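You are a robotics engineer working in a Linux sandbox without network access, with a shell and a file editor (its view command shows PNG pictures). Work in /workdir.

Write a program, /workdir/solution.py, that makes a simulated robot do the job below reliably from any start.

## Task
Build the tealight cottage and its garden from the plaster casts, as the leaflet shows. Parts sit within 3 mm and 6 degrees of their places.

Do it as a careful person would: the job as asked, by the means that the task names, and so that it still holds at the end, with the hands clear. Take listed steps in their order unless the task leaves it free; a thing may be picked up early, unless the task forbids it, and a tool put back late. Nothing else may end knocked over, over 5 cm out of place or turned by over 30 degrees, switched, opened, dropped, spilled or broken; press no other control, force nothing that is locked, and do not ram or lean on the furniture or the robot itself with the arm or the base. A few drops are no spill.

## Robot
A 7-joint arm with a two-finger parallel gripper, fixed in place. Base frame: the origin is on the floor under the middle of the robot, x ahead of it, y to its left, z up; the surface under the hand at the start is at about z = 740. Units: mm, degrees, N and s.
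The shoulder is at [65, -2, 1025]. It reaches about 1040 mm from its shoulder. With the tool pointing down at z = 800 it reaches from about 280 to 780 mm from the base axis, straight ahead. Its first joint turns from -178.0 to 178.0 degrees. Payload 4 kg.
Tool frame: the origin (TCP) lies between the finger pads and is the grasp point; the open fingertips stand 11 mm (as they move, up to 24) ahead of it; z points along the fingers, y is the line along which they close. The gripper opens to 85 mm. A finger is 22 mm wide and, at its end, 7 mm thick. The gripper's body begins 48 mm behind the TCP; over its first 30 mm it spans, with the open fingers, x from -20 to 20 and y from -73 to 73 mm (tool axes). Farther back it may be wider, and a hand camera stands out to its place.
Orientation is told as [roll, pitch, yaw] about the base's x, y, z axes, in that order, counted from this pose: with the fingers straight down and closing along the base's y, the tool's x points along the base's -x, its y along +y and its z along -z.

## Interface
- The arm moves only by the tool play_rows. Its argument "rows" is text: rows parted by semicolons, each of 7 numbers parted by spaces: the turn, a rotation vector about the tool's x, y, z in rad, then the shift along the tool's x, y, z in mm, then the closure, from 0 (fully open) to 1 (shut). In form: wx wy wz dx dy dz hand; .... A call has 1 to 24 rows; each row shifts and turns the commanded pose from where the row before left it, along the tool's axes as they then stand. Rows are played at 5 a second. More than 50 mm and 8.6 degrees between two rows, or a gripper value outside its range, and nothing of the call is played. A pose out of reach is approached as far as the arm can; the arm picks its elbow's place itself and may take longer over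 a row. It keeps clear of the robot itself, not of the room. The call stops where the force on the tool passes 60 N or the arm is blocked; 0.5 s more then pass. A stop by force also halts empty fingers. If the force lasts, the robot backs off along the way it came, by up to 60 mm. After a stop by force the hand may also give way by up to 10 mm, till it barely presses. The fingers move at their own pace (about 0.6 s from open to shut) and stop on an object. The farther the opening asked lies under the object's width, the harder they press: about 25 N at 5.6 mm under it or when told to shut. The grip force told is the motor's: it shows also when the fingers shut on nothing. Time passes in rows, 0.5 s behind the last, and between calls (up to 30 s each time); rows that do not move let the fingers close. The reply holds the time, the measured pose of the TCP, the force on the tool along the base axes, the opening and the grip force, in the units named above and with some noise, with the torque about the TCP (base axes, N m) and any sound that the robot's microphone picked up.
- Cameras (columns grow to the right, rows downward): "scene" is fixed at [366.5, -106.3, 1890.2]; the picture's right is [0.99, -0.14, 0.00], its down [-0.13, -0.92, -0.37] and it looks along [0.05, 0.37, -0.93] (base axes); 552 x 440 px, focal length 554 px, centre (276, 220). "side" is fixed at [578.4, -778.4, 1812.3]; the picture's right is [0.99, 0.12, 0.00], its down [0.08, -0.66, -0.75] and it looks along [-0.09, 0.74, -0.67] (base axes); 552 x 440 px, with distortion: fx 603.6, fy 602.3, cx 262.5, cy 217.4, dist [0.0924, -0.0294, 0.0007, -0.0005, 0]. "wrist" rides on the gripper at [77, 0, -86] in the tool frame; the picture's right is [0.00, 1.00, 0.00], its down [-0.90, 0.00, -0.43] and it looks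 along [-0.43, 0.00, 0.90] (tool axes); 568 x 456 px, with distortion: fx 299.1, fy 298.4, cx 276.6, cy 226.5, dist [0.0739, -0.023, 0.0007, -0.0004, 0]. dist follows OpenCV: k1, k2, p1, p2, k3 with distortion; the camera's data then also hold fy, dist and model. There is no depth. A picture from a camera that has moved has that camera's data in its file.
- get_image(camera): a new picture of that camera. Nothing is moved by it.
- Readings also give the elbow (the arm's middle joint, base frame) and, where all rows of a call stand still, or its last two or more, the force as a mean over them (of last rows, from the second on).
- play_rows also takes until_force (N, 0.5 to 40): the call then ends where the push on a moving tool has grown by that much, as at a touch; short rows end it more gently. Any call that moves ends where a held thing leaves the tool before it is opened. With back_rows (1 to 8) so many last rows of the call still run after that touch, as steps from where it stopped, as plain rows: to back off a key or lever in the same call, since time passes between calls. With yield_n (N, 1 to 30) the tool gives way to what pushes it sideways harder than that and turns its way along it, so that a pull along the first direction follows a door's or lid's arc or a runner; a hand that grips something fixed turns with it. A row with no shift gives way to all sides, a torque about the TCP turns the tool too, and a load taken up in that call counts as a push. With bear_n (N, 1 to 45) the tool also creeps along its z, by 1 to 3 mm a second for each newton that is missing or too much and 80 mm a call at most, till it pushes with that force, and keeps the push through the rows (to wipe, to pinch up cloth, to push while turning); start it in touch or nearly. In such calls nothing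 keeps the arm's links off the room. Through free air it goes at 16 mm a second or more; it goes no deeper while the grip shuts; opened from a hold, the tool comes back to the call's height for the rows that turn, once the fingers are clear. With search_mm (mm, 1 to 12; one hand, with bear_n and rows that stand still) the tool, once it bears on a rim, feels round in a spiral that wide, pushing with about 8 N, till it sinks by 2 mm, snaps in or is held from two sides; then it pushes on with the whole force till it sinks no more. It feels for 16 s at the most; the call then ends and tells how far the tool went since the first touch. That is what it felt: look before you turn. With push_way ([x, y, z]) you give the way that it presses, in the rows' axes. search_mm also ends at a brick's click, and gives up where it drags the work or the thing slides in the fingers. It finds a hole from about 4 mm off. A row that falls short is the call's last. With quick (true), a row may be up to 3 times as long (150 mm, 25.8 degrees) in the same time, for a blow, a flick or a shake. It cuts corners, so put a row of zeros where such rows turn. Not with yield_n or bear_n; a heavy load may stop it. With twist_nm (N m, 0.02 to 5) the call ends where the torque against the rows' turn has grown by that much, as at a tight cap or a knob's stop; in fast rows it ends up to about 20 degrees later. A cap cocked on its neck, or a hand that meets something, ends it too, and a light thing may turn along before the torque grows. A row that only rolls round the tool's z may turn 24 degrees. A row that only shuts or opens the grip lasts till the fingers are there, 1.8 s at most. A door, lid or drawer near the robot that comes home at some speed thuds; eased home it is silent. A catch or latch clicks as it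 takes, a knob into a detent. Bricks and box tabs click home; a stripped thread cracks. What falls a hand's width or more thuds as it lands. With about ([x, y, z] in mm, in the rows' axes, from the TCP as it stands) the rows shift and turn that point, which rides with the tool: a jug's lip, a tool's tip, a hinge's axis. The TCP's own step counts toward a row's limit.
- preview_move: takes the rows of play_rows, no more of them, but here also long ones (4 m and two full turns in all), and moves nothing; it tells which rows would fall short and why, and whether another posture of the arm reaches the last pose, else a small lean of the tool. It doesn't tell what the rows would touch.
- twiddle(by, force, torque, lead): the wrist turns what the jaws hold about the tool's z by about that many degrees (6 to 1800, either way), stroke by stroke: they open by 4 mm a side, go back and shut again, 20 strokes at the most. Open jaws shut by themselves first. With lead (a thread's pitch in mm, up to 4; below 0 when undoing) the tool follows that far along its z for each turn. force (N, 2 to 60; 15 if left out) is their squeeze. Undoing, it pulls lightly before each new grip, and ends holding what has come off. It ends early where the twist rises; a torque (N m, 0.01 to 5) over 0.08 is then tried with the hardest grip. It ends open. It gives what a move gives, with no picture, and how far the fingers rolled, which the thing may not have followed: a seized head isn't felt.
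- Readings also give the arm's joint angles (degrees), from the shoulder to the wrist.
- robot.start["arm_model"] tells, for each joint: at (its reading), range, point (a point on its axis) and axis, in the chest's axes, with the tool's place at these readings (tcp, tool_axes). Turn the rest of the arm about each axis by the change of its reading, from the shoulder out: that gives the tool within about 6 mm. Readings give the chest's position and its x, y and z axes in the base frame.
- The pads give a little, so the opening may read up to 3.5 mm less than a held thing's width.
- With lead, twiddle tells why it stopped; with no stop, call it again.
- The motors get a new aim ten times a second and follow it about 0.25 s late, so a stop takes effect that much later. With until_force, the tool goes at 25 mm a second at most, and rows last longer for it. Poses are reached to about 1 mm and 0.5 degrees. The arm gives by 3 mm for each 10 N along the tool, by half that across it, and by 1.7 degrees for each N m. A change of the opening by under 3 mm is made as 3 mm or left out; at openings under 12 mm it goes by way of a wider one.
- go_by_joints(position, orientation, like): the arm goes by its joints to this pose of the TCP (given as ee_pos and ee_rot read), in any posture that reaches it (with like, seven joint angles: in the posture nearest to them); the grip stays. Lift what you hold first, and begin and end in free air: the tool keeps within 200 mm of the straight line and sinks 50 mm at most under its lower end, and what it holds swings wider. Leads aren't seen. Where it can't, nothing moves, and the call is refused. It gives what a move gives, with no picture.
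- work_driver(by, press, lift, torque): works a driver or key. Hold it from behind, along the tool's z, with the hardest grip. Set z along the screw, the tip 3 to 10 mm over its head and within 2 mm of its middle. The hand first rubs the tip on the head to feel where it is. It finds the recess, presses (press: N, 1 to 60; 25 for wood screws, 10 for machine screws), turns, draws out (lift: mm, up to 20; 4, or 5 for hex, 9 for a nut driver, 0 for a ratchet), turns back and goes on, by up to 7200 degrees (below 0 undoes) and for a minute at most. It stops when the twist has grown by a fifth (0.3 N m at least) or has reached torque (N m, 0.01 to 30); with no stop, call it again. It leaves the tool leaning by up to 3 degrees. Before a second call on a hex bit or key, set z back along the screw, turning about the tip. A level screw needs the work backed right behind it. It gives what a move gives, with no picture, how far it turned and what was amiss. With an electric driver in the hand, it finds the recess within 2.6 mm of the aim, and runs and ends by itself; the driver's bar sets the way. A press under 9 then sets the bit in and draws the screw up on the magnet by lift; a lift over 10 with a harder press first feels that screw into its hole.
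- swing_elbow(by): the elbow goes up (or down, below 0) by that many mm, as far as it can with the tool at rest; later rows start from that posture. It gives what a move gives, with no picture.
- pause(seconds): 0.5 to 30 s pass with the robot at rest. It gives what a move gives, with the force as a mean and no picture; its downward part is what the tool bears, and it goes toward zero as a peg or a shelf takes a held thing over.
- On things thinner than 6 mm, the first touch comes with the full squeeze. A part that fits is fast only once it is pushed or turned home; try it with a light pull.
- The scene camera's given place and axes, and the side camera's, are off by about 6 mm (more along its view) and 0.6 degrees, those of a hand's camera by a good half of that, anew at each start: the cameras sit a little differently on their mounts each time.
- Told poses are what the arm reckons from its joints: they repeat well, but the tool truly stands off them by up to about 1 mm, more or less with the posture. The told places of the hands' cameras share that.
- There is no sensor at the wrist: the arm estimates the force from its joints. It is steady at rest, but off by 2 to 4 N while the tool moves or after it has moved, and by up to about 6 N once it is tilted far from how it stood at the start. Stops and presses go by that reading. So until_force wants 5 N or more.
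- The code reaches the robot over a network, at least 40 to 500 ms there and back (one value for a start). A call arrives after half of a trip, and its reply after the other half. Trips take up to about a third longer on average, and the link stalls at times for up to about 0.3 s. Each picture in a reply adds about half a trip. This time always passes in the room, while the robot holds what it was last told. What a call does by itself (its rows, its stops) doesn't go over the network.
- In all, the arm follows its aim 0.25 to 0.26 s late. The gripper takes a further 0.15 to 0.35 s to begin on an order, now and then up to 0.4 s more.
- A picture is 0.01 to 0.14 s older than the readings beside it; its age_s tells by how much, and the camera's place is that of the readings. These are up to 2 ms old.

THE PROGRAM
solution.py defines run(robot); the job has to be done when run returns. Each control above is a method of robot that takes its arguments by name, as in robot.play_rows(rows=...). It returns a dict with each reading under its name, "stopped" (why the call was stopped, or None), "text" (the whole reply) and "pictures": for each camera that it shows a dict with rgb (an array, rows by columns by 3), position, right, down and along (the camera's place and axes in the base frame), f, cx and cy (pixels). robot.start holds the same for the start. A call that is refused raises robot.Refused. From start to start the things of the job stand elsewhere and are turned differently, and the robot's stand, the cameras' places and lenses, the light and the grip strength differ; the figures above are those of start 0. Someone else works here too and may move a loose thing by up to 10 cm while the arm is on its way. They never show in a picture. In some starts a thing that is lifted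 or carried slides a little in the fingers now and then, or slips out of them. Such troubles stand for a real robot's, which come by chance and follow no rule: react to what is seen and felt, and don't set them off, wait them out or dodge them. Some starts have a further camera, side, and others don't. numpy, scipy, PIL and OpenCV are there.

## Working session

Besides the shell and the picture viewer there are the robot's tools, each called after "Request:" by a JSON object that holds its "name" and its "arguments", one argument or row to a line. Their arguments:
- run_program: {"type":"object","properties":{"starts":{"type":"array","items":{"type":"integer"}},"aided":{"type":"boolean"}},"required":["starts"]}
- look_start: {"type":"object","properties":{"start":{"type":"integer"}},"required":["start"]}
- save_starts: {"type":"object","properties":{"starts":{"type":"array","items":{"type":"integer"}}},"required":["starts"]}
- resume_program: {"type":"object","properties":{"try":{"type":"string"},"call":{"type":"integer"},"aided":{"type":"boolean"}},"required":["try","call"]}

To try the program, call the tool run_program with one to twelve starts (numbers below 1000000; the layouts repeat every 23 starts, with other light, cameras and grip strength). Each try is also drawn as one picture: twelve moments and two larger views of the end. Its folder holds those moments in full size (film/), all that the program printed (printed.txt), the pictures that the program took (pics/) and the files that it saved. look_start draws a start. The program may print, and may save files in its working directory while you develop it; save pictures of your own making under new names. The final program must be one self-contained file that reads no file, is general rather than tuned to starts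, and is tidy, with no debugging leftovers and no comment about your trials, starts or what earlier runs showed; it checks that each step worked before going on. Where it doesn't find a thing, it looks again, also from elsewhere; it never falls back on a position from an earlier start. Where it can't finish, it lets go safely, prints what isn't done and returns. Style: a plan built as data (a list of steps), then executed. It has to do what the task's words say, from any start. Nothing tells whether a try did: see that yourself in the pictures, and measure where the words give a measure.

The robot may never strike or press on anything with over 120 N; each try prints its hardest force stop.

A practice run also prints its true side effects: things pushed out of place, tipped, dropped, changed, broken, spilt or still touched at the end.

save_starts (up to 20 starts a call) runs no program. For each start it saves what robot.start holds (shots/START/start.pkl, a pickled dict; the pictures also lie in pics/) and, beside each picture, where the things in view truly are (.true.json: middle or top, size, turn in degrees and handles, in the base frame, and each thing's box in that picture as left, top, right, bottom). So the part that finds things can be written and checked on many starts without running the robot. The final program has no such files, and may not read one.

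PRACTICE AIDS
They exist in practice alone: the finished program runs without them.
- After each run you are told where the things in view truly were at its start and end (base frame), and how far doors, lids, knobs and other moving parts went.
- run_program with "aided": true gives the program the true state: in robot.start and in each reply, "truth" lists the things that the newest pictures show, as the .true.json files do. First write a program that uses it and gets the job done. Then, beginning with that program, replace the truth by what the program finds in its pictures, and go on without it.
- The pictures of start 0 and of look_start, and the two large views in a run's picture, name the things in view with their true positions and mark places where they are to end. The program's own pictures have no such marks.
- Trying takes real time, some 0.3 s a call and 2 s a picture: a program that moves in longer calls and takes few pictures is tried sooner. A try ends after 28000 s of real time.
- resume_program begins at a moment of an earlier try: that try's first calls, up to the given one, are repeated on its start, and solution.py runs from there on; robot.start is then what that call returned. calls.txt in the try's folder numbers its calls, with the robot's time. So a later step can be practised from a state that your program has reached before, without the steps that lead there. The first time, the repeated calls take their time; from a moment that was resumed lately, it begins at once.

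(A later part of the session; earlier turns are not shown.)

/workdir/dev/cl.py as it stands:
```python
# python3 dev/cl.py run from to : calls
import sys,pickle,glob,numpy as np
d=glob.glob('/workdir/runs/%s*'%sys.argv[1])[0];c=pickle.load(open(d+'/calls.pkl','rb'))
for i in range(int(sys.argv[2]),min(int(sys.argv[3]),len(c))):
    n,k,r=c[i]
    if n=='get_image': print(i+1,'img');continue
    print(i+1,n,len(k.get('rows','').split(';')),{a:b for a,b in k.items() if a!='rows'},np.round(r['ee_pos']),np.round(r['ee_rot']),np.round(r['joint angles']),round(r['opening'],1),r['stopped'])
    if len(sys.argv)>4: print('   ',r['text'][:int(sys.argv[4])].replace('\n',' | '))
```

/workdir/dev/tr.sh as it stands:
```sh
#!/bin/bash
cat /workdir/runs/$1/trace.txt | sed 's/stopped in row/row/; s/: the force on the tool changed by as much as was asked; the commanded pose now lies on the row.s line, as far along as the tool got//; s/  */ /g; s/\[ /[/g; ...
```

Request:
{"name": "run_program", "arguments": {
  "starts": [106,102,21,29,30,31,32,33,34,35]
}}

```text
start 106: the program ran to its end; ended at 1225 s after 658 calls; force stops 0; side effects: none; picture: runs/033_start106/film.png
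truly, at the start (base frame, mm): garden base middle [391.0, 327.0, 748.0], turned -43.0 degrees; battery tealight middle [475.0, 428.0, 757.0], turned -130.0 degrees; corner post middle [384.0, 592.0, 776.0], turned 154.0 degrees; corner post middle [136.0, 510.0, 776.0], turned 59.0 degrees; corner post middle [102.0, 603.0, 776.0], turned 17.0 degrees; corner post middle [223.0, 285.0, 776.0], turned -59.0 degrees; picket fence middle [207.0, 390.0, 764.0], turned -33.0 degrees; picket fence middle [229.0, 424.0, 764.0], turned -33.0 degrees; side wall middle [251.0, 457.0, 776.0], turned -33.0 degrees; side wall middle [273.0, 491.0, 776.0], turned -33.0 degrees; door wall middle [295.0, 524.0, 776.0], turned -33.0 degrees; window wall middle [317.0, 558.0, 776.0], turned -33.0 degrees; cottage gable middle [58.0, 488.0, 770.0], turned 27.0 degrees; roof slab middle [455.0, 100.0, 754.0], turned 130.0 degrees; chimney pot middle [544.0, -67.0, 752.0], turned -153.0 degrees; potted fir middle [641.0, 78.0, 769.0], turned 85.0 degrees
truly, at the end (base frame, mm): garden base middle [391.0, 327.0, 748.0], turned -43.0 degrees; battery tealight middle [407.0, 343.0, 767.0], turned -128.0 degrees; corner post middle [420.0, 287.0, 783.0], turned 47.0 degrees; corner post middle [350.0, 353.0, 783.0], turned -43.0 degrees; corner post middle [464.0, 334.0, 783.0], turned 137.0 degrees; corner post middle [394.0, 400.0, 783.0], turned -132.0 degrees; picket fence middle [377.0, 248.0, 764.0], turned 137.0 degrees; picket fence middle [313.0, 308.0, 764.0], turned -43.0 degrees; side wall middle [372.0, 376.0, 784.0], turned 47.0 degrees; side wall middle [442.0, 311.0, 784.0], turned -133.0 degrees; door wall middle [385.0, 320.0, 784.0], turned -43.0 degrees; window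 wall middle [429.0, 367.0, 784.0], turned -43.0 degrees; cottage gable middle [372.0, 376.0, 842.0], turned -43.0 degrees; roof slab middle [384.0, 319.0, 842.0], turned -43.0 degrees; chimney pot middle [372.0, 376.0, 873.0], turned -150.0 degrees; potted fir middle [311.0, 356.0, 777.0], turned -49.0 degrees
The cottage and its garden are built.
built 20 N 21.0 presses 20

start 102: the program ran to its end; ended at 1198 s after 670 calls; force stops 0; side effects: none; picture: runs/033_start102/film.png
truly, at the start (base frame, mm): garden base middle [459.0, 218.0, 748.0], turned -134.0 degrees; battery tealight middle [669.0, 166.0, 757.0], turned 0.0 degrees; corner post middle [183.0, 358.0, 776.0], turned 169.0 degrees; corner post middle [290.0, 237.0, 776.0], turned 48.0 degrees; corner post middle [301.0, 141.0, 776.0], turned -141.0 degrees; corner post middle [312.0, 548.0, 776.0], turned 34.0 degrees; picket fence middle [240.0, 298.0, 764.0], turned -46.0 degrees; picket fence middle [269.0, 326.0, 764.0], turned -46.0 degrees; side wall middle [298.0, 354.0, 776.0], turned -46.0 degrees; side wall middle [326.0, 382.0, 776.0], turned -46.0 degrees; door wall middle [355.0, 410.0, 776.0], turned -46.0 degrees; window wall middle [384.0, 438.0, 776.0], turned -46.0 degrees; cottage gable middle [189.0, 604.0, 770.0], turned -21.0 degrees; roof slab middle [509.0, -50.0, 754.0], turned 135.0 degrees; chimney pot middle [739.0, 71.0, 752.0], turned -117.0 degrees; potted fir middle [749.0, 141.0, 769.0], turned -23.0 degrees
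truly, at the end (base frame, mm): garden base middle [459.0, 218.0, 748.0], turned -134.0 degrees; battery tealight middle [476.0, 201.0, 767.0], turned 1.0 degrees; corner post middle [419.0, 190.0, 783.0], turned -46.0 degrees; corner post middle [532.0, 213.0, 783.0], turned 135.0 degrees; corner post middle [465.0, 145.0, 783.0], turned 46.0 degrees; corner post middle [486.0, 259.0, 783.0], turned -134.0 degrees; picket fence middle [380.0, 233.0, 764.0], turned 46.0 degrees; picket fence middle [442.0, 296.0, 764.0], turned 46.0 degrees; side wall middle [441.0, 167.0, 784.0], turned -44.0 degrees; side wall middle [509.0, 236.0, 784.0], turned 136.0 degrees; door wall middle [452.0, 224.0, 784.0], turned -134.0 degrees; window wall middle [499.0, 179.0, 784.0], turned 45.0 degrees; cottage gable middle [442.0, 168.0, 842.0], turned 46.0 degrees; roof slab middle [451.0, 225.0, 842.0], turned -135.0 degrees; chimney pot middle [509.0, 236.0, 873.0], turned -116.0 degrees; potted fir middle [381.0, 185.0, 777.0], turned -19.0 degrees
window wall: the arm stopped: stopped in row 7: the held thing left the tool; the commanded pose is now the measured one.
The cottage and its garden are built.
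built 20 N 26.7 presses 20

start 21: the program ran to its end; ended at 3638 s after 1405 calls; force stops 0; side effects: none; picture: runs/033_start21/film.png
truly, at the start (base frame, mm): garden base middle [455.0, 351.0, 748.0], turned -78.0 degrees; battery tealight middle [667.0, 41.0, 757.0], turned -148.0 degrees; corner post middle [251.0, 303.0, 776.0], turned 109.0 degrees; corner post middle [52.0, 508.0, 776.0], turned -154.0 degrees; corner post middle [136.0, 653.0, 776.0], turned 148.0 degrees; corner post middle [259.0, 729.0, 776.0], turned -173.0 degrees; picket fence middle [172.0, 376.0, 764.0], turned -41.0 degrees; picket fence middle [199.0, 406.0, 764.0], turned -41.0 degrees; side wall middle [225.0, 436.0, 776.0], turned -41.0 degrees; side wall middle [252.0, 466.0, 776.0], turned -41.0 degrees; door wall middle [278.0, 496.0, 776.0], turned -41.0 degrees; window wall middle [305.0, 526.0, 776.0], turned -41.0 degrees; cottage gable middle [106.0, 530.0, 770.0], turned -116.0 degrees; roof slab middle [690.0, 164.0, 754.0], turned -50.0 degrees; chimney pot middle [444.0, 83.0, 752.0], turned -160.0 degrees; potted fir middle [566.0, 24.0, 769.0], turned 134.0 degrees
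truly, at the end (base frame, mm): garden base middle [455.0, 351.0, 748.0], turned -78.0 degrees; battery tealight middle [478.0, 355.0, 767.0], turned -144.0 degrees; corner post middle [519.0, 316.0, 783.0], turned 102.0 degrees; corner post middle [456.0, 302.0, 783.0], turned 12.0 degrees; corner post middle [436.0, 396.0, 783.0], turned -78.0 degrees; corner post middle [499.0, 410.0, 783.0], turned -167.0 degrees; picket fence middle [172.0, 376.0, 764.0], turned -41.0 degrees; picket fence middle [206.0, 406.0, 768.0], turned -41.0 degrees; side wall middle [210.0, 411.0, 761.0], turned -41.0 degrees; side wall middle [256.0, 445.0, 761.0], turned -41.0 degrees; door wall middle [278.0, 496.0, 776.0], turned -41.0 degrees; window wall middle [509.0, 363.0, 784.0], turned 102.0 degrees; cottage gable middle [106.0, 530.0, 770.0], turned -116.0 degrees; roof slab middle [690.0, 164.0, 754.0], turned -50.0 degrees; chimney pot middle [444.0, 83.0, 752.0], turned -160.0 degrees; potted fir middle [566.0, 24.0, 769.0], turned 134.0 degrees
left wall: the arm stopped: stopped in row 7: the held thing left the tool; the commanded pose is now the measured one.
left wall: the arm stopped: stopped in row 5: the held thing left the tool; the commanded pose is now the measured one.
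left wall: the arm stopped: stopped in row 5: the held thing left the tool; the commanded pose is now the measured one.
Looking again: no fence in sight.
Looking again: no fence in sight.
Looking again: no fence in sight.
left wall: it has shifted in the fingers.
left wall: the side wall is not where it was.
Looking again: no fence in sight.
Looking again: no fence in sight.
Looking again: no fence in sight.
left wall: the side wall is not where it was.
Looking again: no fence in sight.
Looking again: no fence in sight.
Looking again: no fence in sight.
left wall: the fingers did not close on it as expected.
Looking again: no fence in sight.
Looking again: no fence in sight.
Looking again: no fence in sight.
left wall: the fingers did not close on it as expected.
Looking again: no fence in sight.
Looking again: no fence in sight.
Looking again: no fence in sight.
left wall: the fingers did not close on it as expected.
Stopping: the left wall could not be set.
Not done: left wall, right wall.
built 6 N 21.8 presses 6

start 29: the program ran to its end; ended at 1277 s after 744 calls; force stops 0; side effects: none; picture: runs/033_start29/film.png
truly, at the start (base frame, mm): garden base middle [467.0, 315.0, 748.0], turned -101.0 degrees; battery tealight middle [614.0, 14.0, 757.0], turned -51.0 degrees; corner post middle [168.0, 589.0, 776.0], turned 151.0 degrees; corner post middle [178.0, 498.0, 776.0], turned -56.0 degrees; corner post middle [211.0, 563.0, 776.0], turned 97.0 degrees; corner post middle [591.0, 435.0, 776.0], turned 83.0 degrees; picket fence middle [244.0, 381.0, 764.0], turned -45.0 degrees; picket fence middle [272.0, 409.0, 764.0], turned -45.0 degrees; side wall middle [301.0, 438.0, 776.0], turned -45.0 degrees; side wall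 middle [329.0, 466.0, 776.0], turned -45.0 degrees; door wall middle [357.0, 495.0, 776.0], turned -45.0 degrees; window wall middle [385.0, 523.0, 776.0], turned -45.0 degrees; cottage gable middle [152.0, 703.0, 770.0], turned 60.0 degrees; roof slab middle [565.0, 118.0, 754.0], turned -28.0 degrees; chimney pot middle [812.0, 58.0, 752.0], turned 146.0 degrees; potted fir middle [704.0, -48.0, 769.0], turned 43.0 degrees
truly, at the end (base frame, mm): garden base middle [467.0, 315.0, 748.0], turned -101.0 degrees; battery tealight middle [490.0, 311.0, 767.0], turned -50.0 degrees; corner post middle [467.0, 364.0, 783.0], turned -101.0 degrees; corner post middle [449.0, 270.0, 783.0], turned -10.0 degrees; corner post middle [530.0, 352.0, 783.0], turned 170.0 degrees; corner post middle [512.0, 258.0, 783.0], turned 78.0 degrees; picket fence middle [393.0, 285.0, 764.0], turned 79.0 degrees; picket fence middle [410.0, 372.0, 764.0], turned 79.0 degrees; side wall middle [481.0, 264.0, 784.0], turned -11.0 degrees; side wall middle [499.0, 357.0, 784.0], turned -11.0 degrees; door wall middle [458.0, 317.0, 784.0], turned -101.0 degrees; window wall middle [521.0, 304.0, 784.0], turned 79.0 degrees; cottage gable middle [499.0, 358.0, 842.0], turned 79.0 degrees; roof slab middle [523.0, 304.0, 842.0], turned 79.0 degrees; chimney pot middle [480.0, 263.0, 873.0], turned 150.0 degrees; potted fir middle [450.0, 398.0, 777.0], turned -148.0 degrees
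tealight: the tealight is not where it was.
right wall: it has shifted in the fingers.
The cottage and its garden are built.
built 20 N 24.0 presses 20

start 30: the program ran to its end; ended at 1206 s after 674 calls; force stops 0; side effects: none; picture: runs/033_start30/film.png
truly, at the start (base frame, mm): garden base middle [440.0, 356.0, 748.0], turned 40.0 degrees; battery tealight middle [677.0, 194.0, 757.0], turned -48.0 degrees; corner post middle [298.0, 268.0, 776.0], turned -146.0 degrees; corner post middle [199.0, 693.0, 776.0], turned -54.0 degrees; corner post middle [428.0, 522.0, 776.0], turned 162.0 degrees; corner post middle [401.0, 581.0, 776.0], turned 128.0 degrees; picket fence middle [157.0, 416.0, 764.0], turned -68.0 degrees; picket fence middle [194.0, 431.0, 764.0], turned -68.0 degrees; side wall middle [231.0, 447.0, 776.0], turned -68.0 degrees; side wall middle [268.0, 462.0, 776.0], turned -68.0 degrees; door wall middle [305.0, 477.0, 776.0], turned -68.0 degrees; window wall middle [342.0, 492.0, 776.0], turned -68.0 degrees; cottage gable middle [21.0, 544.0, 770.0], turned 14.0 degrees; roof slab middle [692.0, 6.0, 754.0], turned -37.0 degrees; chimney pot middle [593.0, 329.0, 752.0], turned 19.0 degrees; potted fir middle [545.0, 235.0, 769.0], turned -71.0 degrees
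truly, at the end (base frame, mm): garden base middle [440.0, 356.0, 748.0], turned 40.0 degrees; battery tealight middle [424.0, 374.0, 767.0], turned -53.0 degrees; corner post middle [440.0, 430.0, 783.0], turned -140.0 degrees; corner post middle [367.0, 367.0, 783.0], turned -50.0 degrees; corner post middle [409.0, 318.0, 783.0], turned 40.0 degrees; corner post middle [482.0, 381.0, 783.0], turned 131.0 degrees; picket fence middle [516.0, 334.0, 764.0], turned 41.0 degrees; picket fence middle [450.0, 277.0, 764.0], turned 40.0 degrees; side wall middle [461.0, 405.0, 784.0], turned 130.0 degrees; side wall middle [388.0, 343.0, 784.0], turned 130.0 degrees; door wall middle [446.0, 350.0, 784.0], turned -140.0 degrees; window wall middle [404.0, 398.0, 784.0], turned 40.0 degrees; cottage gable middle [461.0, 405.0, 842.0], turned -139.0 degrees; roof slab middle [403.0, 399.0, 842.0], turned -139.0 degrees; chimney pot middle [388.0, 342.0, 873.0], turned 13.0 degrees; potted fir middle [402.0, 281.0, 777.0], turned 14.0 degrees
The cottage and its garden are built.
built 20 N 20.5 presses 21

start 31: the program ran to its end; ended at 1137 s after 607 calls; force stops 0; side effects: none; picture: runs/033_start31/film.png
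truly, at the start (base frame, mm): garden base middle [502.0, 338.0, 748.0], turned 44.0 degrees; battery tealight middle [544.0, 166.0, 757.0], turned -51.0 degrees; corner post middle [460.0, 621.0, 776.0], turned 1.0 degrees; corner post middle [206.0, 660.0, 776.0], turned 129.0 degrees; corner post middle [121.0, 519.0, 776.0], turned -134.0 degrees; corner post middle [167.0, 503.0, 776.0], turned -147.0 degrees; picket fence middle [266.0, 322.0, 764.0], turned -26.0 degrees; picket fence middle [283.0, 358.0, 764.0], turned -26.0 degrees; side wall middle [300.0, 394.0, 776.0], turned -26.0 degrees; side wall middle [318.0, 430.0, 776.0], turned -26.0 degrees; door wall middle [335.0, 466.0, 776.0], turned -26.0 degrees; window wall middle [352.0, 503.0, 776.0], turned -26.0 degrees; cottage gable middle [225.0, 564.0, 770.0], turned -129.0 degrees; roof slab middle [751.0, -103.0, 754.0], turned -131.0 degrees; chimney pot middle [662.0, -27.0, 752.0], turned 71.0 degrees; potted fir middle [720.0, 132.0, 769.0], turned -104.0 degrees
truly, at the end (base frame, mm): garden base middle [502.0, 338.0, 748.0], turned 44.0 degrees; battery tealight middle [486.0, 355.0, 767.0], turned -49.0 degrees; corner post middle [429.0, 345.0, 783.0], turned -46.0 degrees; corner post middle [543.0, 365.0, 783.0], turned 135.0 degrees; corner post middle [473.0, 298.0, 783.0], turned 44.0 degrees; corner post middle [498.0, 411.0, 783.0], turned -136.0 degrees; picket fence middle [580.0, 321.0, 764.0], turned -136.0 degrees; picket fence middle [517.0, 259.0, 764.0], turned -136.0 degrees; side wall middle [520.0, 388.0, 784.0], turned 134.0 degrees; side wall middle [451.0, 322.0, 784.0], turned 134.0 degrees; door wall middle [507.0, 331.0, 784.0], turned 44.0 degrees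; window wall middle [463.0, 378.0, 784.0], turned -136.0 degrees; cottage gable middle [451.0, 321.0, 842.0], turned -136.0 degrees; roof slab middle [462.0, 379.0, 842.0], turned -136.0 degrees; chimney pot middle [450.0, 321.0, 873.0], turned 71.0 degrees; potted fir middle [468.0, 261.0, 777.0], turned -18.0 degrees
The cottage and its garden are built.
built 20 N 18.7 presses 20

start 32: the program ran to its end; ended at 1334 s after 706 calls; force stops 0; side effects: none; picture: runs/033_start32/film.png
truly, at the start (base frame, mm): garden base middle [494.0, 355.0, 748.0], turned -49.0 degrees; battery tealight middle [409.0, 238.0, 757.0], turned -141.0 degrees; corner post middle [567.0, 199.0, 776.0], turned -87.0 degrees; corner post middle [452.0, 751.0, 776.0], turned -20.0 degrees; corner post middle [281.0, 599.0, 776.0], turned -136.0 degrees; corner post middle [335.0, 261.0, 776.0], turned 162.0 degrees; picket fence middle [301.0, 463.0, 764.0], turned -55.0 degrees; picket fence middle [334.0, 486.0, 764.0], turned -55.0 degrees; side wall middle [366.0, 509.0, 776.0], turned -55.0 degrees; side wall middle [399.0, 532.0, 776.0], turned -55.0 degrees; door wall middle [432.0, 555.0, 776.0], turned -55.0 degrees; window wall middle [465.0, 578.0, 776.0], turned -55.0 degrees; cottage gable middle [159.0, 622.0, 770.0], turned 88.0 degrees; roof slab middle [680.0, 236.0, 754.0], turned -115.0 degrees; chimney pot middle [711.0, 105.0, 752.0], turned -112.0 degrees; potted fir middle [880.0, 229.0, 769.0], turned 136.0 degrees
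truly, at the end (base frame, mm): garden base middle [494.0, 355.0, 748.0], turned -49.0 degrees; battery tealight middle [511.0, 371.0, 767.0], turned -143.0 degrees; corner post middle [455.0, 386.0, 783.0], turned -48.0 degrees; corner post middle [504.0, 428.0, 783.0], turned -139.0 degrees; corner post middle [519.0, 313.0, 783.0], turned 41.0 degrees; corner post middle [567.0, 356.0, 783.0], turned 131.0 degrees; picket fence middle [472.0, 278.0, 764.0], turned 131.0 degrees; picket fence middle [414.0, 344.0, 764.0], turned 131.0 degrees; side wall middle [543.0, 335.0, 784.0], turned 41.0 degrees; side wall middle [479.0, 407.0, 784.0], turned 41.0 degrees; door wall middle [487.0, 350.0, 784.0], turned -49.0 degrees; window wall middle [535.0, 392.0, 784.0], turned -49.0 degrees; cottage gable middle [480.0, 407.0, 842.0], turned -49.0 degrees; roof slab middle [536.0, 393.0, 842.0], turned 131.0 degrees; chimney pot middle [542.0, 335.0, 873.0], turned -117.0 degrees; potted fir middle [520.0, 275.0, 777.0], turned -78.0 degrees
The cottage and its garden are built.
built 20 N 25.0 presses 21

start 33: the program ran to its end; ended at 1278 s after 675 calls; force stops 0; side effects: none; picture: runs/033_start33/film.png
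truly, at the start (base frame, mm): garden base middle [459.0, 218.0, 748.0], turned -134.0 degrees; battery tealight middle [669.0, 166.0, 757.0], turned 0.0 degrees; corner post middle [183.0, 358.0, 776.0], turned 169.0 degrees; corner post middle [290.0, 237.0, 776.0], turned 48.0 degrees; corner post middle [301.0, 141.0, 776.0], turned -141.0 degrees; corner post middle [312.0, 548.0, 776.0], turned 34.0 degrees; picket fence middle [240.0, 298.0, 764.0], turned -46.0 degrees; picket fence middle [269.0, 326.0, 764.0], turned -46.0 degrees; side wall middle [298.0, 354.0, 776.0], turned -46.0 degrees; side wall middle [326.0, 382.0, 776.0], turned -46.0 degrees; door wall middle [355.0, 410.0, 776.0], turned -46.0 degrees; window wall middle [384.0, 438.0, 776.0], turned -46.0 degrees; cottage gable middle [189.0, 604.0, 770.0], turned -21.0 degrees; roof slab middle [509.0, -50.0, 754.0], turned 135.0 degrees; chimney pot middle [739.0, 71.0, 752.0], turned -117.0 degrees; potted fir middle [749.0, 141.0, 769.0], turned -23.0 degrees
truly, at the end (base frame, mm): garden base middle [459.0, 218.0, 748.0], turned -134.0 degrees; battery tealight middle [476.0, 201.0, 767.0], turned 0.0 degrees; corner post middle [419.0, 190.0, 783.0], turned -45.0 degrees; corner post middle [464.0, 145.0, 783.0], turned 45.0 degrees; corner post middle [532.0, 213.0, 783.0], turned 134.0 degrees; corner post middle [486.0, 258.0, 783.0], turned -133.0 degrees; picket fence middle [381.0, 233.0, 764.0], turned 45.0 degrees; picket fence middle [442.0, 296.0, 764.0], turned 45.0 degrees; side wall middle [441.0, 167.0, 784.0], turned -44.0 degrees; side wall middle [509.0, 236.0, 784.0], turned 136.0 degrees; door wall middle [453.0, 224.0, 784.0], turned -135.0 degrees; window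 wall middle [498.0, 179.0, 784.0], turned 45.0 degrees; cottage gable middle [442.0, 167.0, 842.0], turned -135.0 degrees; roof slab middle [452.0, 225.0, 842.0], turned -135.0 degrees; chimney pot middle [442.0, 167.0, 873.0], turned -117.0 degrees; potted fir middle [490.0, 297.0, 777.0], turned -113.0 degrees
right fir: the fir is not where it was.
The cottage and its garden are built.
built 20 N 19.9 presses 20

start 34: the program ran to its end; ended at 1222 s after 685 calls; force stops 0; side effects: none; picture: runs/033_start34/film.png
truly, at the start (base frame, mm): garden base middle [427.0, 324.0, 748.0], turned 149.0 degrees; battery tealight middle [747.0, 104.0, 757.0], turned 111.0 degrees; corner post middle [400.0, 597.0, 776.0], turned -130.0 degrees; corner post middle [501.0, 456.0, 776.0], turned 0.0 degrees; corner post middle [259.0, 648.0, 776.0], turned -175.0 degrees; corner post middle [518.0, 551.0, 776.0], turned 61.0 degrees; picket fence middle [204.0, 432.0, 764.0], turned -49.0 degrees; picket fence middle [235.0, 458.0, 764.0], turned -49.0 degrees; side wall middle [265.0, 484.0, 776.0], turned -49.0 degrees; side wall middle [295.0, 510.0, 776.0], turned -49.0 degrees; door wall middle [326.0, 536.0, 776.0], turned -49.0 degrees; window wall middle [356.0, 562.0, 776.0], turned -49.0 degrees; cottage gable middle [106.0, 695.0, 770.0], turned -173.0 degrees; roof slab middle [517.0, 111.0, 754.0], turned -69.0 degrees; chimney pot middle [637.0, -6.0, 752.0], turned 110.0 degrees; potted fir middle [676.0, 330.0, 769.0], turned -35.0 degrees
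truly, at the end (base frame, mm): garden base middle [427.0, 324.0, 748.0], turned 149.0 degrees; battery tealight middle [415.0, 304.0, 767.0], turned 109.0 degrees; corner post middle [357.0, 301.0, 783.0], turned -31.0 degrees; corner post middle [473.0, 307.0, 783.0], turned 149.0 degrees; corner post middle [390.0, 356.0, 783.0], turned -121.0 degrees; corner post middle [440.0, 252.0, 783.0], turned 59.0 degrees; picket fence middle [423.0, 404.0, 764.0], turned -31.0 degrees; picket fence middle [499.0, 359.0, 764.0], turned -31.0 degrees; side wall middle [374.0, 329.0, 784.0], turned 59.0 degrees; side wall middle [457.0, 279.0, 784.0], turned 59.0 degrees; door wall middle [431.0, 331.0, 784.0], turned -31.0 degrees; window wall middle [399.0, 276.0, 784.0], turned 149.0 degrees; cottage gable middle [457.0, 280.0, 842.0], turned 149.0 degrees; roof slab middle [432.0, 334.0, 842.0], turned 149.0 degrees; chimney pot middle [457.0, 279.0, 873.0], turned 17.0 degrees; potted fir middle [511.0, 313.0, 777.0], turned 24.0 degrees
The cottage and its garden are built.
built 20 N 30.8 presses 20

start 35: the program ran to its end; ended at 1271 s after 659 calls; force stops 0; side effects: none; picture: runs/033_start35/film.png
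truly, at the start (base frame, mm): garden base middle [416.0, 208.0, 748.0], turned -104.0 degrees; battery tealight middle [622.0, 141.0, 757.0], turned 26.0 degrees; corner post middle [367.0, 536.0, 776.0], turned -6.0 degrees; corner post middle [0.0, 462.0, 776.0], turned 136.0 degrees; corner post middle [109.0, 379.0, 776.0], turned -85.0 degrees; corner post middle [543.0, 341.0, 776.0], turned -55.0 degrees; picket fence middle [235.0, 302.0, 764.0], turned -39.0 degrees; picket fence middle [260.0, 333.0, 764.0], turned -39.0 degrees; side wall middle [286.0, 364.0, 776.0], turned -39.0 degrees; side wall middle [311.0, 395.0, 776.0], turned -39.0 degrees; door wall middle [337.0, 426.0, 776.0], turned -39.0 degrees; window wall middle [362.0, 457.0, 776.0], turned -39.0 degrees; cottage gable middle [140.0, 614.0, 770.0], turned 64.0 degrees; roof slab middle [523.0, 26.0, 754.0], turned 87.0 degrees; chimney pot middle [773.0, 8.0, 752.0], turned -130.0 degrees; potted fir middle [621.0, 280.0, 769.0], turned -176.0 degrees
truly, at the end (base frame, mm): garden base middle [416.0, 208.0, 748.0], turned -104.0 degrees; battery tealight middle [439.0, 202.0, 767.0], turned 26.0 degrees; corner post middle [396.0, 163.0, 783.0], turned -14.0 degrees; corner post middle [482.0, 241.0, 783.0], turned 166.0 degrees; corner post middle [458.0, 148.0, 783.0], turned 75.0 degrees; corner post middle [420.0, 257.0, 783.0], turned -104.0 degrees; picket fence middle [340.0, 181.0, 764.0], turned 76.0 degrees; picket fence middle [363.0, 267.0, 764.0], turned 76.0 degrees; side wall middle [427.0, 155.0, 784.0], turned -14.0 degrees; side wall middle [451.0, 249.0, 784.0], turned -14.0 degrees; door wall middle [408.0, 211.0, 784.0], turned 76.0 degrees; window wall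 middle [470.0, 194.0, 784.0], turned 76.0 degrees; cottage gable middle [427.0, 155.0, 842.0], turned 76.0 degrees; roof slab middle [407.0, 210.0, 842.0], turned -104.0 degrees; chimney pot middle [427.0, 155.0, 873.0], turned -128.0 degrees; potted fir middle [403.0, 292.0, 777.0], turned 170.0 degrees
The cottage and its garden are built.
built 20 N 22.5 presses 20
```

```bash
cd /workdir; cat dev/rec.sh; grep -n "STEP left wall" runs/033_start21/trace.txt; awk '/STEP left wall/{f=1} f' runs/033_start21/trace.txt | grep -v "^slot\|^fallen\|^elbow" | cut -c1-220 | head -80
```

```text
#!/bin/bash
# recovery story of runs
for d in /workdir/runs/$1*; do b=$(basename $d); echo "== $b"; /workdir/dev/tr.sh $b | awk -v W=${2:-120} '/^STEP/{s=$0;on=0} /^(DROPPED|TROUBLE|UNSTEADY)/{on=1} on&&!/^(miss|base|slot|elbow|fallen|opening)/&&!/\] (hold|between|guide) [0-9]/{if(s)print s; s=""; if($1=="stock"){x="stock " $2; n=split($0,a,/\), \(/); for(i=1;i<=n;i++) if(a[i]!~/, 0(\)\])?$/) x=x " " a[i]; $0=x}; sub(/^\[[0-9]*\//,"["); if($1=="pressed"||$1=="down")$0=$1 " " $2; if($2=="pin")sub(/\] \[.*/,"]"); print "  " substr($0,1,W)}'; done
172:STEP left wall @241
STEP left wall @241
[59/74] pin side wall 0.86 [34.] [-0.1  0.2  0.   0.  -0.   0.1]
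grasp True 0.5 6.85 lean 0 0 tips 0 0
[60/75] between 0.85 [ 0.32  0.01  0.01  0.01  0.   -0.13] [ 0.66 -0.01 -0.44 -0.03 -0.97 -0.21]
opening 6.8 14.9 [-0.5  1.2 -1.1]
[61/76] hold 0.88 [1.09 1.01 0.94] [0. 0. 0.] [-0.01 -0.    0.02  0.02  0.01 -0.  ]
STOP @256 stopped in row 7: the held thing left the tool; the commanded pose is now the measured one
TROUBLE the arm stopped: stopped in row 7: the held thing left the tool; the commanded pose is now the measured one T0 @256
base 0.97 [ 0.53  0.6   0.2   0.   -0.   -0.01]
[62/94] verify left wall 0.33 [-0.07 -0.24  0.15 -0.2   0.25 -0.29] [-26.]
[63/98] found side wall 0.84 [252.1 439.2 773.6] [0.01 0.8  0.6 ]
blue [0.19, -0.39, -0.05, -0.4]
stock 8 [('door wall', 278.0, 495.0, 0), ('side wall', 222.0, 432.0, 11), ('fence', 199.0, 405.0, 0), ('fence', 172.0, 375.0, 0), ('gable', 107.0, 529.0, 0), ('chimney pot', 553.0, 183.0, 0), ('chimney pot', 443.0, 81.0,
[64/99] pin side wall 0.91 [40.] [ 0.1 -0.3 -0.  -0.  -0.   0.1]
grasp True 3.2 6.85 lean 15 10 tips 11 0
[65/100] between 0.74 [ 0.14  0.11 -0.01  0.   -0.05 -0.28] [-0.73  0.01 -0.72  0.02  0.01 -0.25]
opening 7.3 23.4 [-0.1 -0.3  1.7]
STOP @325 stopped in row 5: the held thing left the tool; the commanded pose is now the measured one
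TROUBLE the arm stopped: stopped in row 5: the held thing left the tool; the commanded pose is now the measured one T1 @325
base 0.94 [-0.22 -0.11  0.11 -0.   -0.    0.  ]
[66/124] verify left wall 0.33 [ 0.26 -0.5  -0.43 -0.14 -0.11 -0.73] [-26.]
[67/128] found side wall 0.92 [252.1 439.1 773.4] [0.   0.81 0.59]
blue [0.19, -0.31, -0.0, -0.31]
stock 5 [('door wall', 279.0, 495.0, 0), ('side wall', 222.0, 432.0, 11), ('fence', 199.0, 405.0, 0), ('fence', 173.0, 375.0, 0), ('chimney pot', 444.0, 82.0, 0), ('chimney pot', 552.0, 182.0, 0), ('gable', 108.0, 528.0,
[68/129] pin side wall 0.88 [35.] [-0.2 -0.1 -0.  -0.  -0.   0.2]
grasp True 3.0 6.85 lean 11 0 tips 11 0
[69/130] between 0.64 [-0.2   0.25 -0.05 -0.    0.01  0.04] [0.05 0.13 0.35 0.09 0.17 0.  ]
opening 6.8 15.1 [ 1.4 -0.1  1.6]
[70/131] hold 0.83 [1.09 1.05 0.9 ] [0. 0. 0.] [-0.03  0.1   0.   -0.   -0.   -0.03]
STOP @406 stopped in row 5: the held thing left the tool; the commanded pose is now the measured one
TROUBLE the arm stopped: stopped in row 5: the held thing left the tool; the commanded pose is now the measured one T2 @406
base 0.96 [-0.09 -0.17 -0.09 -0.01  0.   -0.02]
[71/148] verify left wall 0.29 [ 0.07 -0.16  0.08  0.06  0.18  0.26] [-32.]
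[72/152] found side wall 0.86 [250.  436.5 761.4] [ 0. -1. -0.]
blue [0.01, -0.25, 0.17, -0.26]
[73/152] found side wall 0.72 [207.2 406.1 778.2] [ 0.01 -0.78 -0.63]
blue [-0.03, -0.38, 0.2, -0.37]
stock 4 [('door wall', 278.0, 495.0, 0), ('fence', 173.0, 375.0, 0), ('gable', 106.0, 530.0, 0), ('chimney pot', 444.0, 82.0, 0), ('chimney pot', 552.0, 182.0, 0), ('slab', 692.0, 162.0, 0), ('fir', 568.0, 24.0, 0), ('ga
base 0.97 [ 0.09  0.62  0.04 -0.    0.    0.04]
[74/174] verify left wall 0.33 [-0.75 -0.37  0.56 -0.39  0.55 -0.02] [-26.]
[75/178] found side wall 0.86 [249.8 436.5 761.4] [ 0.  1. -0.]
blue [0.17, -0.26, 0.0, -0.26]
[76/178] found side wall 0.74 [207.1 406.  778.2] [0.01 0.78 0.63]
blue [0.2, -0.38, -0.04, -0.38]
stock 7 [('door wall', 278.0, 495.0, 0), ('fence', 173.0, 375.0, 0), ('gable', 107.0, 529.0, 0), ('chimney pot', 553.0, 183.0, 0), ('chimney pot', 443.0, 81.0, 0), ('fir', 617.0, -55.0, 0), ('slab', 759.0, 229.0, 0), ('g
base 0.93 [-0.   -0.41  0.06 -0.01  0.   -0.02]
[77/206] verify left wall 0.29 [-0.17 -0.69  0.27 -0.58  0.28  0.08] [-34.]
[78/210] found side wall 0.86 [249.8 436.6 761.4] [0. 1. 0.]
blue [0.17, -0.27, -0.01, -0.28]
[79/210] found side wall 0.7 [207.1 406.1 778.2] [ 0.01 -0.78 -0.63]
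blue [-0.04, -0.38, 0.2, -0.38]
stock 5 [('door wall', 278.0, 495.0, 0), ('fence', 172.0, 375.0, 0), ('chimney pot', 444.0, 81.0, 0), ('chimney pot', 552.0, 183.0, 0), ('gable', 106.0, 529.0, 0), ('slab', 758.0, 229.0, 0), ('gable', 54.0, 647.0, 0), ('
[80/215] pin side wall 0.96 [42.] [-0.1 -0.2 -0.2  0.  -0.1  0.1]
grasp False 3.5 52.7 lean 1 50 tips 51 0
[81/216] between 0.88 [-0.2   0.06 -0.28 -0.    0.05  0.04] [-0.19 -0.1   0.24  0.1   0.13 -0.25]
opening 54.9 17.4 [ 0.9 -0.2  2.4]
[82/217] hold SLID 0.42 [0.16 0.32 0.31] [-0.3 12.7  0. ] [ 0.09  0.01 -0.04  0.   -0.05  0.01]
UNSTEADY
[83/218] hold SLID 0.52 [0.12 0.37 0.41] [-4.5  4.1 28. ] [ 0.27 -0.01 -0.07  0.01 -0.09  0.07]
down [ 0.57  0.45 -0.1 ] [-1.4  0.2  3.3]
[84/219] pin side wall 0.47 [1.] [-0.1  0.3 -0.4  0.   2.9  2.3]
[85/219] pin side wall 0.48 [3.] [-0.1  1.2 -1.5  0.   2.8  2.3]
[86/220] pin side wall 0.37 [-13.] [ 0.2  0.7 -0.9  0.   0.2  0.1]
[87/220] pin side wall 0.36 [-14.] [ 0.3  0.7 -0.9  0.   0.2  0.1]
[88/221] pin side wall 0.33 [-46.] [ 0.2  0.2 -0.2 -0.  -1.1 -0.9]
[89/221] pin side wall 0.32 [-46.] [ 0.2  0.2 -0.2 -0.  -1.1 -0.9]
[90/222] pin side wall 0.32 [-58.] [ 0.1  0.1 -0.1 -0.  -0.9 -0.7]
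[91/222] pin side wall 0.31 [-61.] [ 0.1  0.1 -0.2 -0.  -1.  -0.8]
TROUBLE the side wall is not where it was T3 @638
base 0.96 [-0.13 -0.13 -0.09 -0.   -0.   -0.  ]
[92/239] verify left wall 0.32 [-0.3  -0.23  0.91  0.37  0.09 -0.56] [-26.]
[93/243] found side wall 0.79 [256.5 444.3 761.4] [-0.  1.  0.]
blue [0.01, -0.26, 0.19, -0.25]
[94/243] found side wall 0.69 [210.3 409.9 761.4] [-0.  1.  0.]
blue [-0.33, -0.43, -0.38, -0.42]
stock 4 [('door wall', 278.0, 495.0, 0), ('fence', 172.0, 375.0, 0), ('gable', 108.0, 528.0, 0), ('chimney pot', 444.0, 80.0, 0), ('gable', 56.0, 646.0, 0), ('slab', 692.0, 162.0, 0), ('slab', 758.0, 228.0, 0), ('fir', 5
base 0.97 [ 0.19  0.1  -0.02 -0.   -0.    0.01]
[95/265] verify left wall 0.32 [-0.32 -0.33  0.58 -0.08 -0.04 -0.13] [-26.]
[96/269] found side wall 0.84 [256.5 444.4 761.4] [-0.  1. -0.]
blue [0.01, -0.26, 0.18, -0.25]
```

```bash
cd /workdir && python3 dev/cl.py 033_start21 248 257 150; python3 dev/cl.py 033_start21 319 326 150;  python3 dev/cl.py 033_start21 398 407 150; python3 dev/sh.py 033_start21 4 380 60 61 63 65 69 70 72 73
```

```text
249 img
250 play_rows 1 {} [252. 465. 809.] [  0.  -1. 139.] [ 78.  42.  17.  94. -17.  46. -93.] 6.8 None
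    clock: 526.3 | ee_pos: [252.0, 464.8, 808.7] | ee_rot: [0.1, -1.1, 138.9] | ft_force: [-0.5, 1.0, -1.2] | mean force: [-0.47, 1.05, -1.13] | ft_torque: [-0.13, 
251 play_rows 1 {} [252. 465. 809.] [  0.  -1. 139.] [ 78.  42.  17.  94. -17.  46. -93.] 6.8 None
    clock: 527.3 | ee_pos: [252.0, 464.8, 808.7] | ee_rot: [0.1, -1.1, 138.9] | ft_force: [-0.5, 1.0, -1.2] | mean force: [-0.45, 1.04, -1.16] | ft_torque: [-0.13, 
252 play_rows 1 {} [252. 465. 809.] [  0.  -1. 139.] [ 78.  42.  17.  94. -17.  46. -93.] 6.8 None
    clock: 529.1 | ee_pos: [252.0, 464.8, 808.7] | ee_rot: [0.1, -1.1, 138.9] | ft_force: [-0.6, 1.0, -1.1] | mean force: [-0.48, 1.04, -1.1] | ft_torque: [-0.11, -
253 play_rows 1 {} [252. 465. 809.] [  0.  -1. 139.] [ 78.  42.  17.  94. -17.  46. -93.] 6.8 None
    clock: 530.1 | ee_pos: [252.0, 464.8, 808.7] | ee_rot: [0.1, -1.1, 138.9] | ft_force: [-0.5, 1.2, -1.1] | mean force: [-0.5, 1.05, -1.1] | ft_torque: [-0.13, -0
254 play_rows 9 {} [252. 465. 838.] [  0.  -1. 139.] [ 78.  39.  18.  92. -16.  50. -94.] 6.8 None
    clock: 532.7 | ee_pos: [252.0, 465.0, 838.4] | ee_rot: [0.1, -1.1, 138.9] | ft_force: [-0.9, 0.7, -0.6] | mean force: [-0.84, 0.68, -0.57] | ft_torque: [-0.12, 
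255 img
256 play_rows 13 {} [252. 465. 897.] [  0.  -1. 139.] [ 79.  34.  20.  89. -14.  59. -96.] 4.4 stopped in row 7: the held thing left the tool; the commanded pose is now the measured one
    clock: 535.7 | ee_pos: [252.4, 464.7, 896.8] | ee_rot: [0.0, -1.1, 139.0] | ft_force: [0.0, 0.0, -0.3] | ft_torque: [-0.01, 0.01, -0.11] | opening: 4.4 | finger_f
257 play_rows 3 {} [252. 465. 897.] [  0.  -1. 139.] [ 79.  35.  20.  89. -14.  59. -96.] 4.4 None
    clock: 537.2 | ee_pos: [252.5, 464.7, 896.8] | ee_rot: [0.1, -1.1, 139.0] | ft_force: [0.0, 0.0, -0.3] | mean force: [0.04, -0.01, -0.39] | ft_torque: [0.01, 0.
320 img
321 play_rows 1 {} [210. 432. 818.] [ 11. -10. -43.] [ 78.  35.  -4. 108.  28.  36.  34.] 7.3 None
    clock: 700.4 | ee_pos: [209.8, 432.2, 817.6] | ee_rot: [11.2, -9.7, -43.0] | ft_force: [-0.1, -0.3, 1.7] | mean force: [-0.1, -0.35, 1.71] | ft_torque: [0.02, 0
322 play_rows 1 {} [210. 432. 818.] [ 11. -10. -43.] [ 78.  35.  -4. 108.  28.  36.  34.] 7.3 None
    clock: 701.6 | ee_pos: [209.8, 432.2, 817.6] | ee_rot: [11.2, -9.7, -43.0] | ft_force: [0.0, -0.2, 1.7] | mean force: [0.0, -0.23, 1.77] | ft_torque: [0.05, 0.0
323 play_rows 1 {} [210. 432. 818.] [ 11. -10. -43.] [ 78.  35.  -4. 108.  28.  36.  34.] 7.3 None
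    clock: 703.0 | ee_pos: [209.8, 432.2, 817.5] | ee_rot: [11.2, -9.7, -43.1] | ft_force: [-0.3, -0.4, 1.7] | mean force: [-0.05, -0.31, 1.73] | ft_torque: [0.03, 
324 play_rows 1 {} [210. 432. 818.] [ 11. -10. -43.] [ 78.  35.  -4. 108.  28.  36.  34.] 7.3 None
    clock: 704.0 | ee_pos: [209.8, 432.2, 817.6] | ee_rot: [11.2, -9.7, -43.1] | ft_force: [-0.1, -0.3, 1.7] | mean force: [-0.16, -0.38, 1.67] | ft_torque: [0.01, 
325 play_rows 9 {} [210. 432. 841.] [ 11. -10. -43.] [ 77.  33.  -5. 107.  27.  40.  36.] 3.9 stopped in row 5: the held thing left the tool; the commanded pose is now the measured one
    clock: 705.6 | ee_pos: [209.7, 431.8, 841.1] | ee_rot: [11.1, -9.7, -43.0] | ft_force: [0.8, -1.0, 1.1] | ft_torque: [0.05, 0.15, 0.02] | opening: 3.9 | finger_fo
326 play_rows 3 {} [210. 432. 841.] [ 11. -10. -43.] [ 77.  33.  -5. 107.  27.  40.  36.] 3.9 None
    clock: 707.0 | ee_pos: [209.7, 431.6, 841.2] | ee_rot: [11.1, -9.8, -43.0] | ft_force: [0.6, -0.7, 0.9] | mean force: [0.54, -0.74, 0.86] | ft_torque: [0.02, 0.
399 img
400 play_rows 1 {} [217. 426. 816.] [ 11.   0. -41.] [ 66.  33.  -9. 114.  22.  25.  46.] 7.3 None
    clock: 889.6 | ee_pos: [217.1, 425.7, 815.6] | ee_rot: [11.3, 0.3, -41.3] | ft_force: [1.5, 0.0, 1.5] | mean force: [1.43, -0.03, 1.52] | ft_torque: [-0.06, 0.1
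401 play_rows 1 {} [217. 426. 816.] [ 11.   0. -41.] [ 66.  33.  -9. 114.  22.  25.  46.] 7.3 None
    clock: 890.6 | ee_pos: [217.1, 425.7, 815.6] | ee_rot: [11.3, 0.3, -41.3] | ft_force: [1.5, 0.0, 1.5] | mean force: [1.48, 0.06, 1.52] | ft_torque: [-0.06, 0.18
402 play_rows 1 {} [217. 426. 816.] [ 11.   0. -41.] [ 66.  33.  -9. 114.  22.  25.  46.] 7.3 None
    clock: 892.5 | ee_pos: [217.1, 425.6, 815.6] | ee_rot: [11.3, 0.3, -41.3] | ft_force: [1.4, -0.2, 1.5] | mean force: [1.48, -0.01, 1.53] | ft_torque: [-0.05, 0.
403 play_rows 1 {} [217. 426. 816.] [ 11.   0. -41.] [ 66.  33.  -9. 114.  22.  25.  46.] 6.8 None
    clock: 893.5 | ee_pos: [217.1, 425.6, 815.6] | ee_rot: [11.3, 0.3, -41.3] | ft_force: [1.4, -0.1, 1.6] | mean force: [1.45, -0.03, 1.53] | ft_torque: [-0.06, 0.
404 play_rows 8 {} [217. 426. 846.] [ 11.   0. -41.] [ 66.  29.  -9. 112.  18.  30.  50.] 6.8 None
    clock: 896.0 | ee_pos: [217.1, 426.2, 845.5] | ee_rot: [11.3, 0.3, -41.3] | ft_force: [-0.8, 0.2, 1.1] | mean force: [-0.79, 0.25, 1.1] | ft_torque: [-0.04, -0.
405 img
406 play_rows 23 {} [217. 426. 888.] [ 11.   0. -41.] [ 64.  25. -12. 110.  16.  37.  52.] 3.9 stopped in row 5: the held thing left the tool; the commanded pose is now the measured one
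    clock: 898.5 | ee_pos: [216.9, 425.8, 888.1] | ee_rot: [11.4, 0.4, -41.3] | ft_force: [0.9, -1.1, 0.8] | ft_torque: [0.11, 0.13, 0.09] | opening: 3.9 | finger_for
407 play_rows 3 {} [217. 426. 888.] [ 11.   0. -41.] [ 64.  25. -12. 110.  16.  37.  52.] 3.9 None
    clock: 899.9 | ee_pos: [216.8, 425.8, 888.1] | ee_rot: [11.3, 0.3, -41.3] | ft_force: [0.7, -0.7, 1.0] | mean force: [0.72, -0.76, 0.98] | ft_torque: [0.06, 0.1
```

View /workdir/view/a.png

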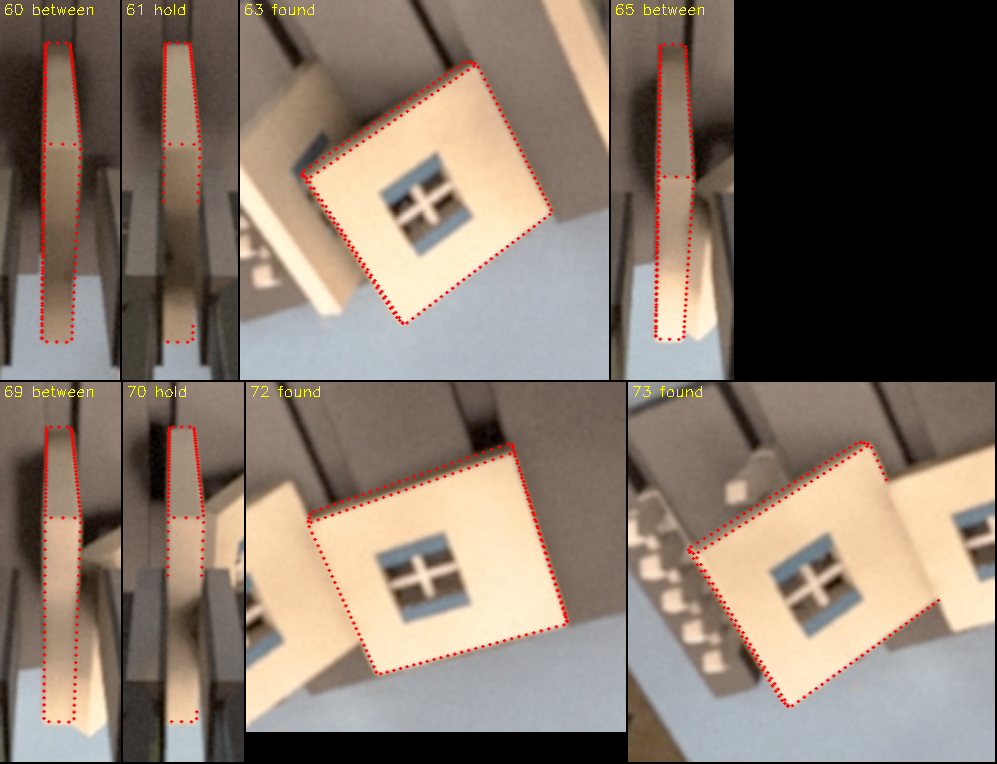

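```bash
cd /workdir && awk '/TROUBLE the side wall is not where it was T3/{f=1} f' runs/033_start21/trace.txt | grep -v "^slot\|^fallen\|^elbow\|^stock\|^base\|verify" | cut -c1-150 | tail -62
```

```text
[102/306] pin side wall 0.58 [15.] [-0.  -0.1  0.9  0.  -0.9 -0. ]
[103/307] pin side wall 0.63 [34.] [-0.2  0.   0.2 -0.   0.1  0. ]
[104/308] pin side wall 0.65 [61.] [ 0.1  0.1  0.   0.  -0.3 -0. ]
[105/309] pin side wall 0.63 [62.] [-0.   0.1 -0.   0.   0.1  0. ]
[106/310] pin side wall 0.62 [69.] [-0.1  0.  -0.  -0.   0.  -0. ]
grasp False 4.5 52.7 lean 3 0 tips 87 90
[107/311] between 0.39 [-0.29 -0.01  0.04 -0.01  0.5   0.02] [ 0.08  0.2  -0.24 -0.24  0.25  0.05]
TROUBLE the side wall is not where it was T4 @861
[109/332] found side wall 0.84 [256.6 444.4 761.4] [-0. -1.  0.]
blue [0.18, -0.24, 0.02, -0.24]
[110/332] found side wall 0.7 [210.3 409.9 761.4] [-0. -1. -0.]
blue [-0.32, -0.4, -0.37, -0.41]
[112/354] found side wall 0.85 [256.6 444.4 761.4] [0. 1. 0.]
blue [0.19, -0.25, 0.01, -0.25]
[113/354] found side wall 0.72 [210.2 409.9 761.4] [-0.  1.  0.]
blue [-0.37, -0.4, -0.32, -0.41]
[115/382] found side wall 0.82 [256.4 444.3 761.4] [-0. -1.  0.]
blue [0.19, -0.26, 0.01, -0.26]
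[116/382] found side wall 0.69 [210.3 409.8 761.4] [0. 1. 0.]
blue [-0.38, -0.41, -0.33, -0.43]
[117/383] pin side wall 0.74 [33.] [-0.  -0.  -0.3  0.  -0.  -0. ]
grasp False 4.3 52.7 lean 0 0 tips 90 90
[118/384] between 0.54 [ 0.12 -0.04 -0.07 -0.   -0.06 -0.  ] [ 0.19  0.34  0.01  0.83 -0.06 -0.08]
opening 55.9 15.9 [-1.3  1.3  0.6]
TROUBLE the fingers did not close on it as expected T5 @1040
[120/405] found side wall 0.84 [256.7 444.4 761.4] [-0.  1. -0.]
blue [0.01, -0.25, 0.18, -0.24]
[121/405] found side wall 0.72 [210.4 409.7 761.4] [ 0. -1.  0.]
blue [-0.39, -0.43, -0.35, -0.41]
[123/427] found side wall 0.68 [210.5 409.8 761.4] [-0.  1.  0.]
blue [-0.33, -0.42, -0.38, -0.4]
[124/427] found side wall 0.89 [256.6 444.5 761.4] [-0. -1.  0.]
blue [0.18, -0.24, 0.02, -0.23]
[126/455] found side wall 0.77 [256.4 444.5 761.4] [0. 1. 0.]
blue [0.18, -0.24, 0.01, -0.25]
[127/455] found side wall 0.71 [210.3 409.8 761.4] [0. 1. 0.]
blue [-0.39, -0.41, -0.35, -0.42]
[128/456] pin side wall 0.7 [29.] [-0.3  0.  -0.2  0.   0.3 -0. ]
grasp False 4.3 52.7 lean 0 0 tips 90 90
[129/457] between 0.57 [-0.3  -0.06 -0.12 -0.    0.15  0.  ] [-0.08  0.21 -0.69 -0.11  0.08 -0.23]
opening 55.9 18.0 [-1.1  1.8 -0.5]
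TROUBLE the fingers did not close on it as expected T6 @1218
[131/478] found side wall 0.82 [256.5 444.4 761.4] [ 0. -1. -0.]
blue [0.01, -0.25, 0.18, -0.25]
[132/478] found side wall 0.75 [210.4 409.8 761.4] [ 0. -1. -0.]
blue [-0.34, -0.41, -0.38, -0.42]
[134/500] found side wall 0.85 [256.6 444.4 761.4] [-0.  1. -0.]
blue [0.02, -0.24, 0.19, -0.24]
[135/500] found side wall 0.74 [210.5 409.8 761.4] [-0. -1.  0.]
blue [-0.37, -0.41, -0.33, -0.39]
[137/528] found side wall 0.81 [256.5 444.5 761.4] [0. 1. 0.]
blue [0.18, -0.24, 0.02, -0.24]
[138/528] found side wall 0.71 [210.4 410.  761.4] [0. 1. 0.]
blue [-0.37, -0.38, -0.33, -0.4]
[139/529] pin side wall 0.64 [22.] [ 0.   0.  -0.1  0.  -0.   0. ]
[140/530] pin side wall 0.74 [51.] [-0.1 -0.1  0.1  0.   0.1  0. ]
[141/531] pin side wall 0.71 [74.] [ 0.1 -0.1 -0.1  0.  -0.1  0. ]
grasp False 4.3 52.7 lean 0 0 tips 90 90
[142/532] between 0.55 [ 0.02 -0.04  0.04 -0.01 -0.09 -0.  ] [-0.53  0.26  0.39 -0.24  0.15  0.21]
opening 55.9 18.3 [0.9 2.2 1. ]
TROUBLE the fingers did not close on it as expected T7 @1401
cpu 1019
```

```bash
cd /workdir && python3 dev/sh.py 033_start21 4 380 109 110 117 118 129 v384 v332
```

```text
(no output)
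```

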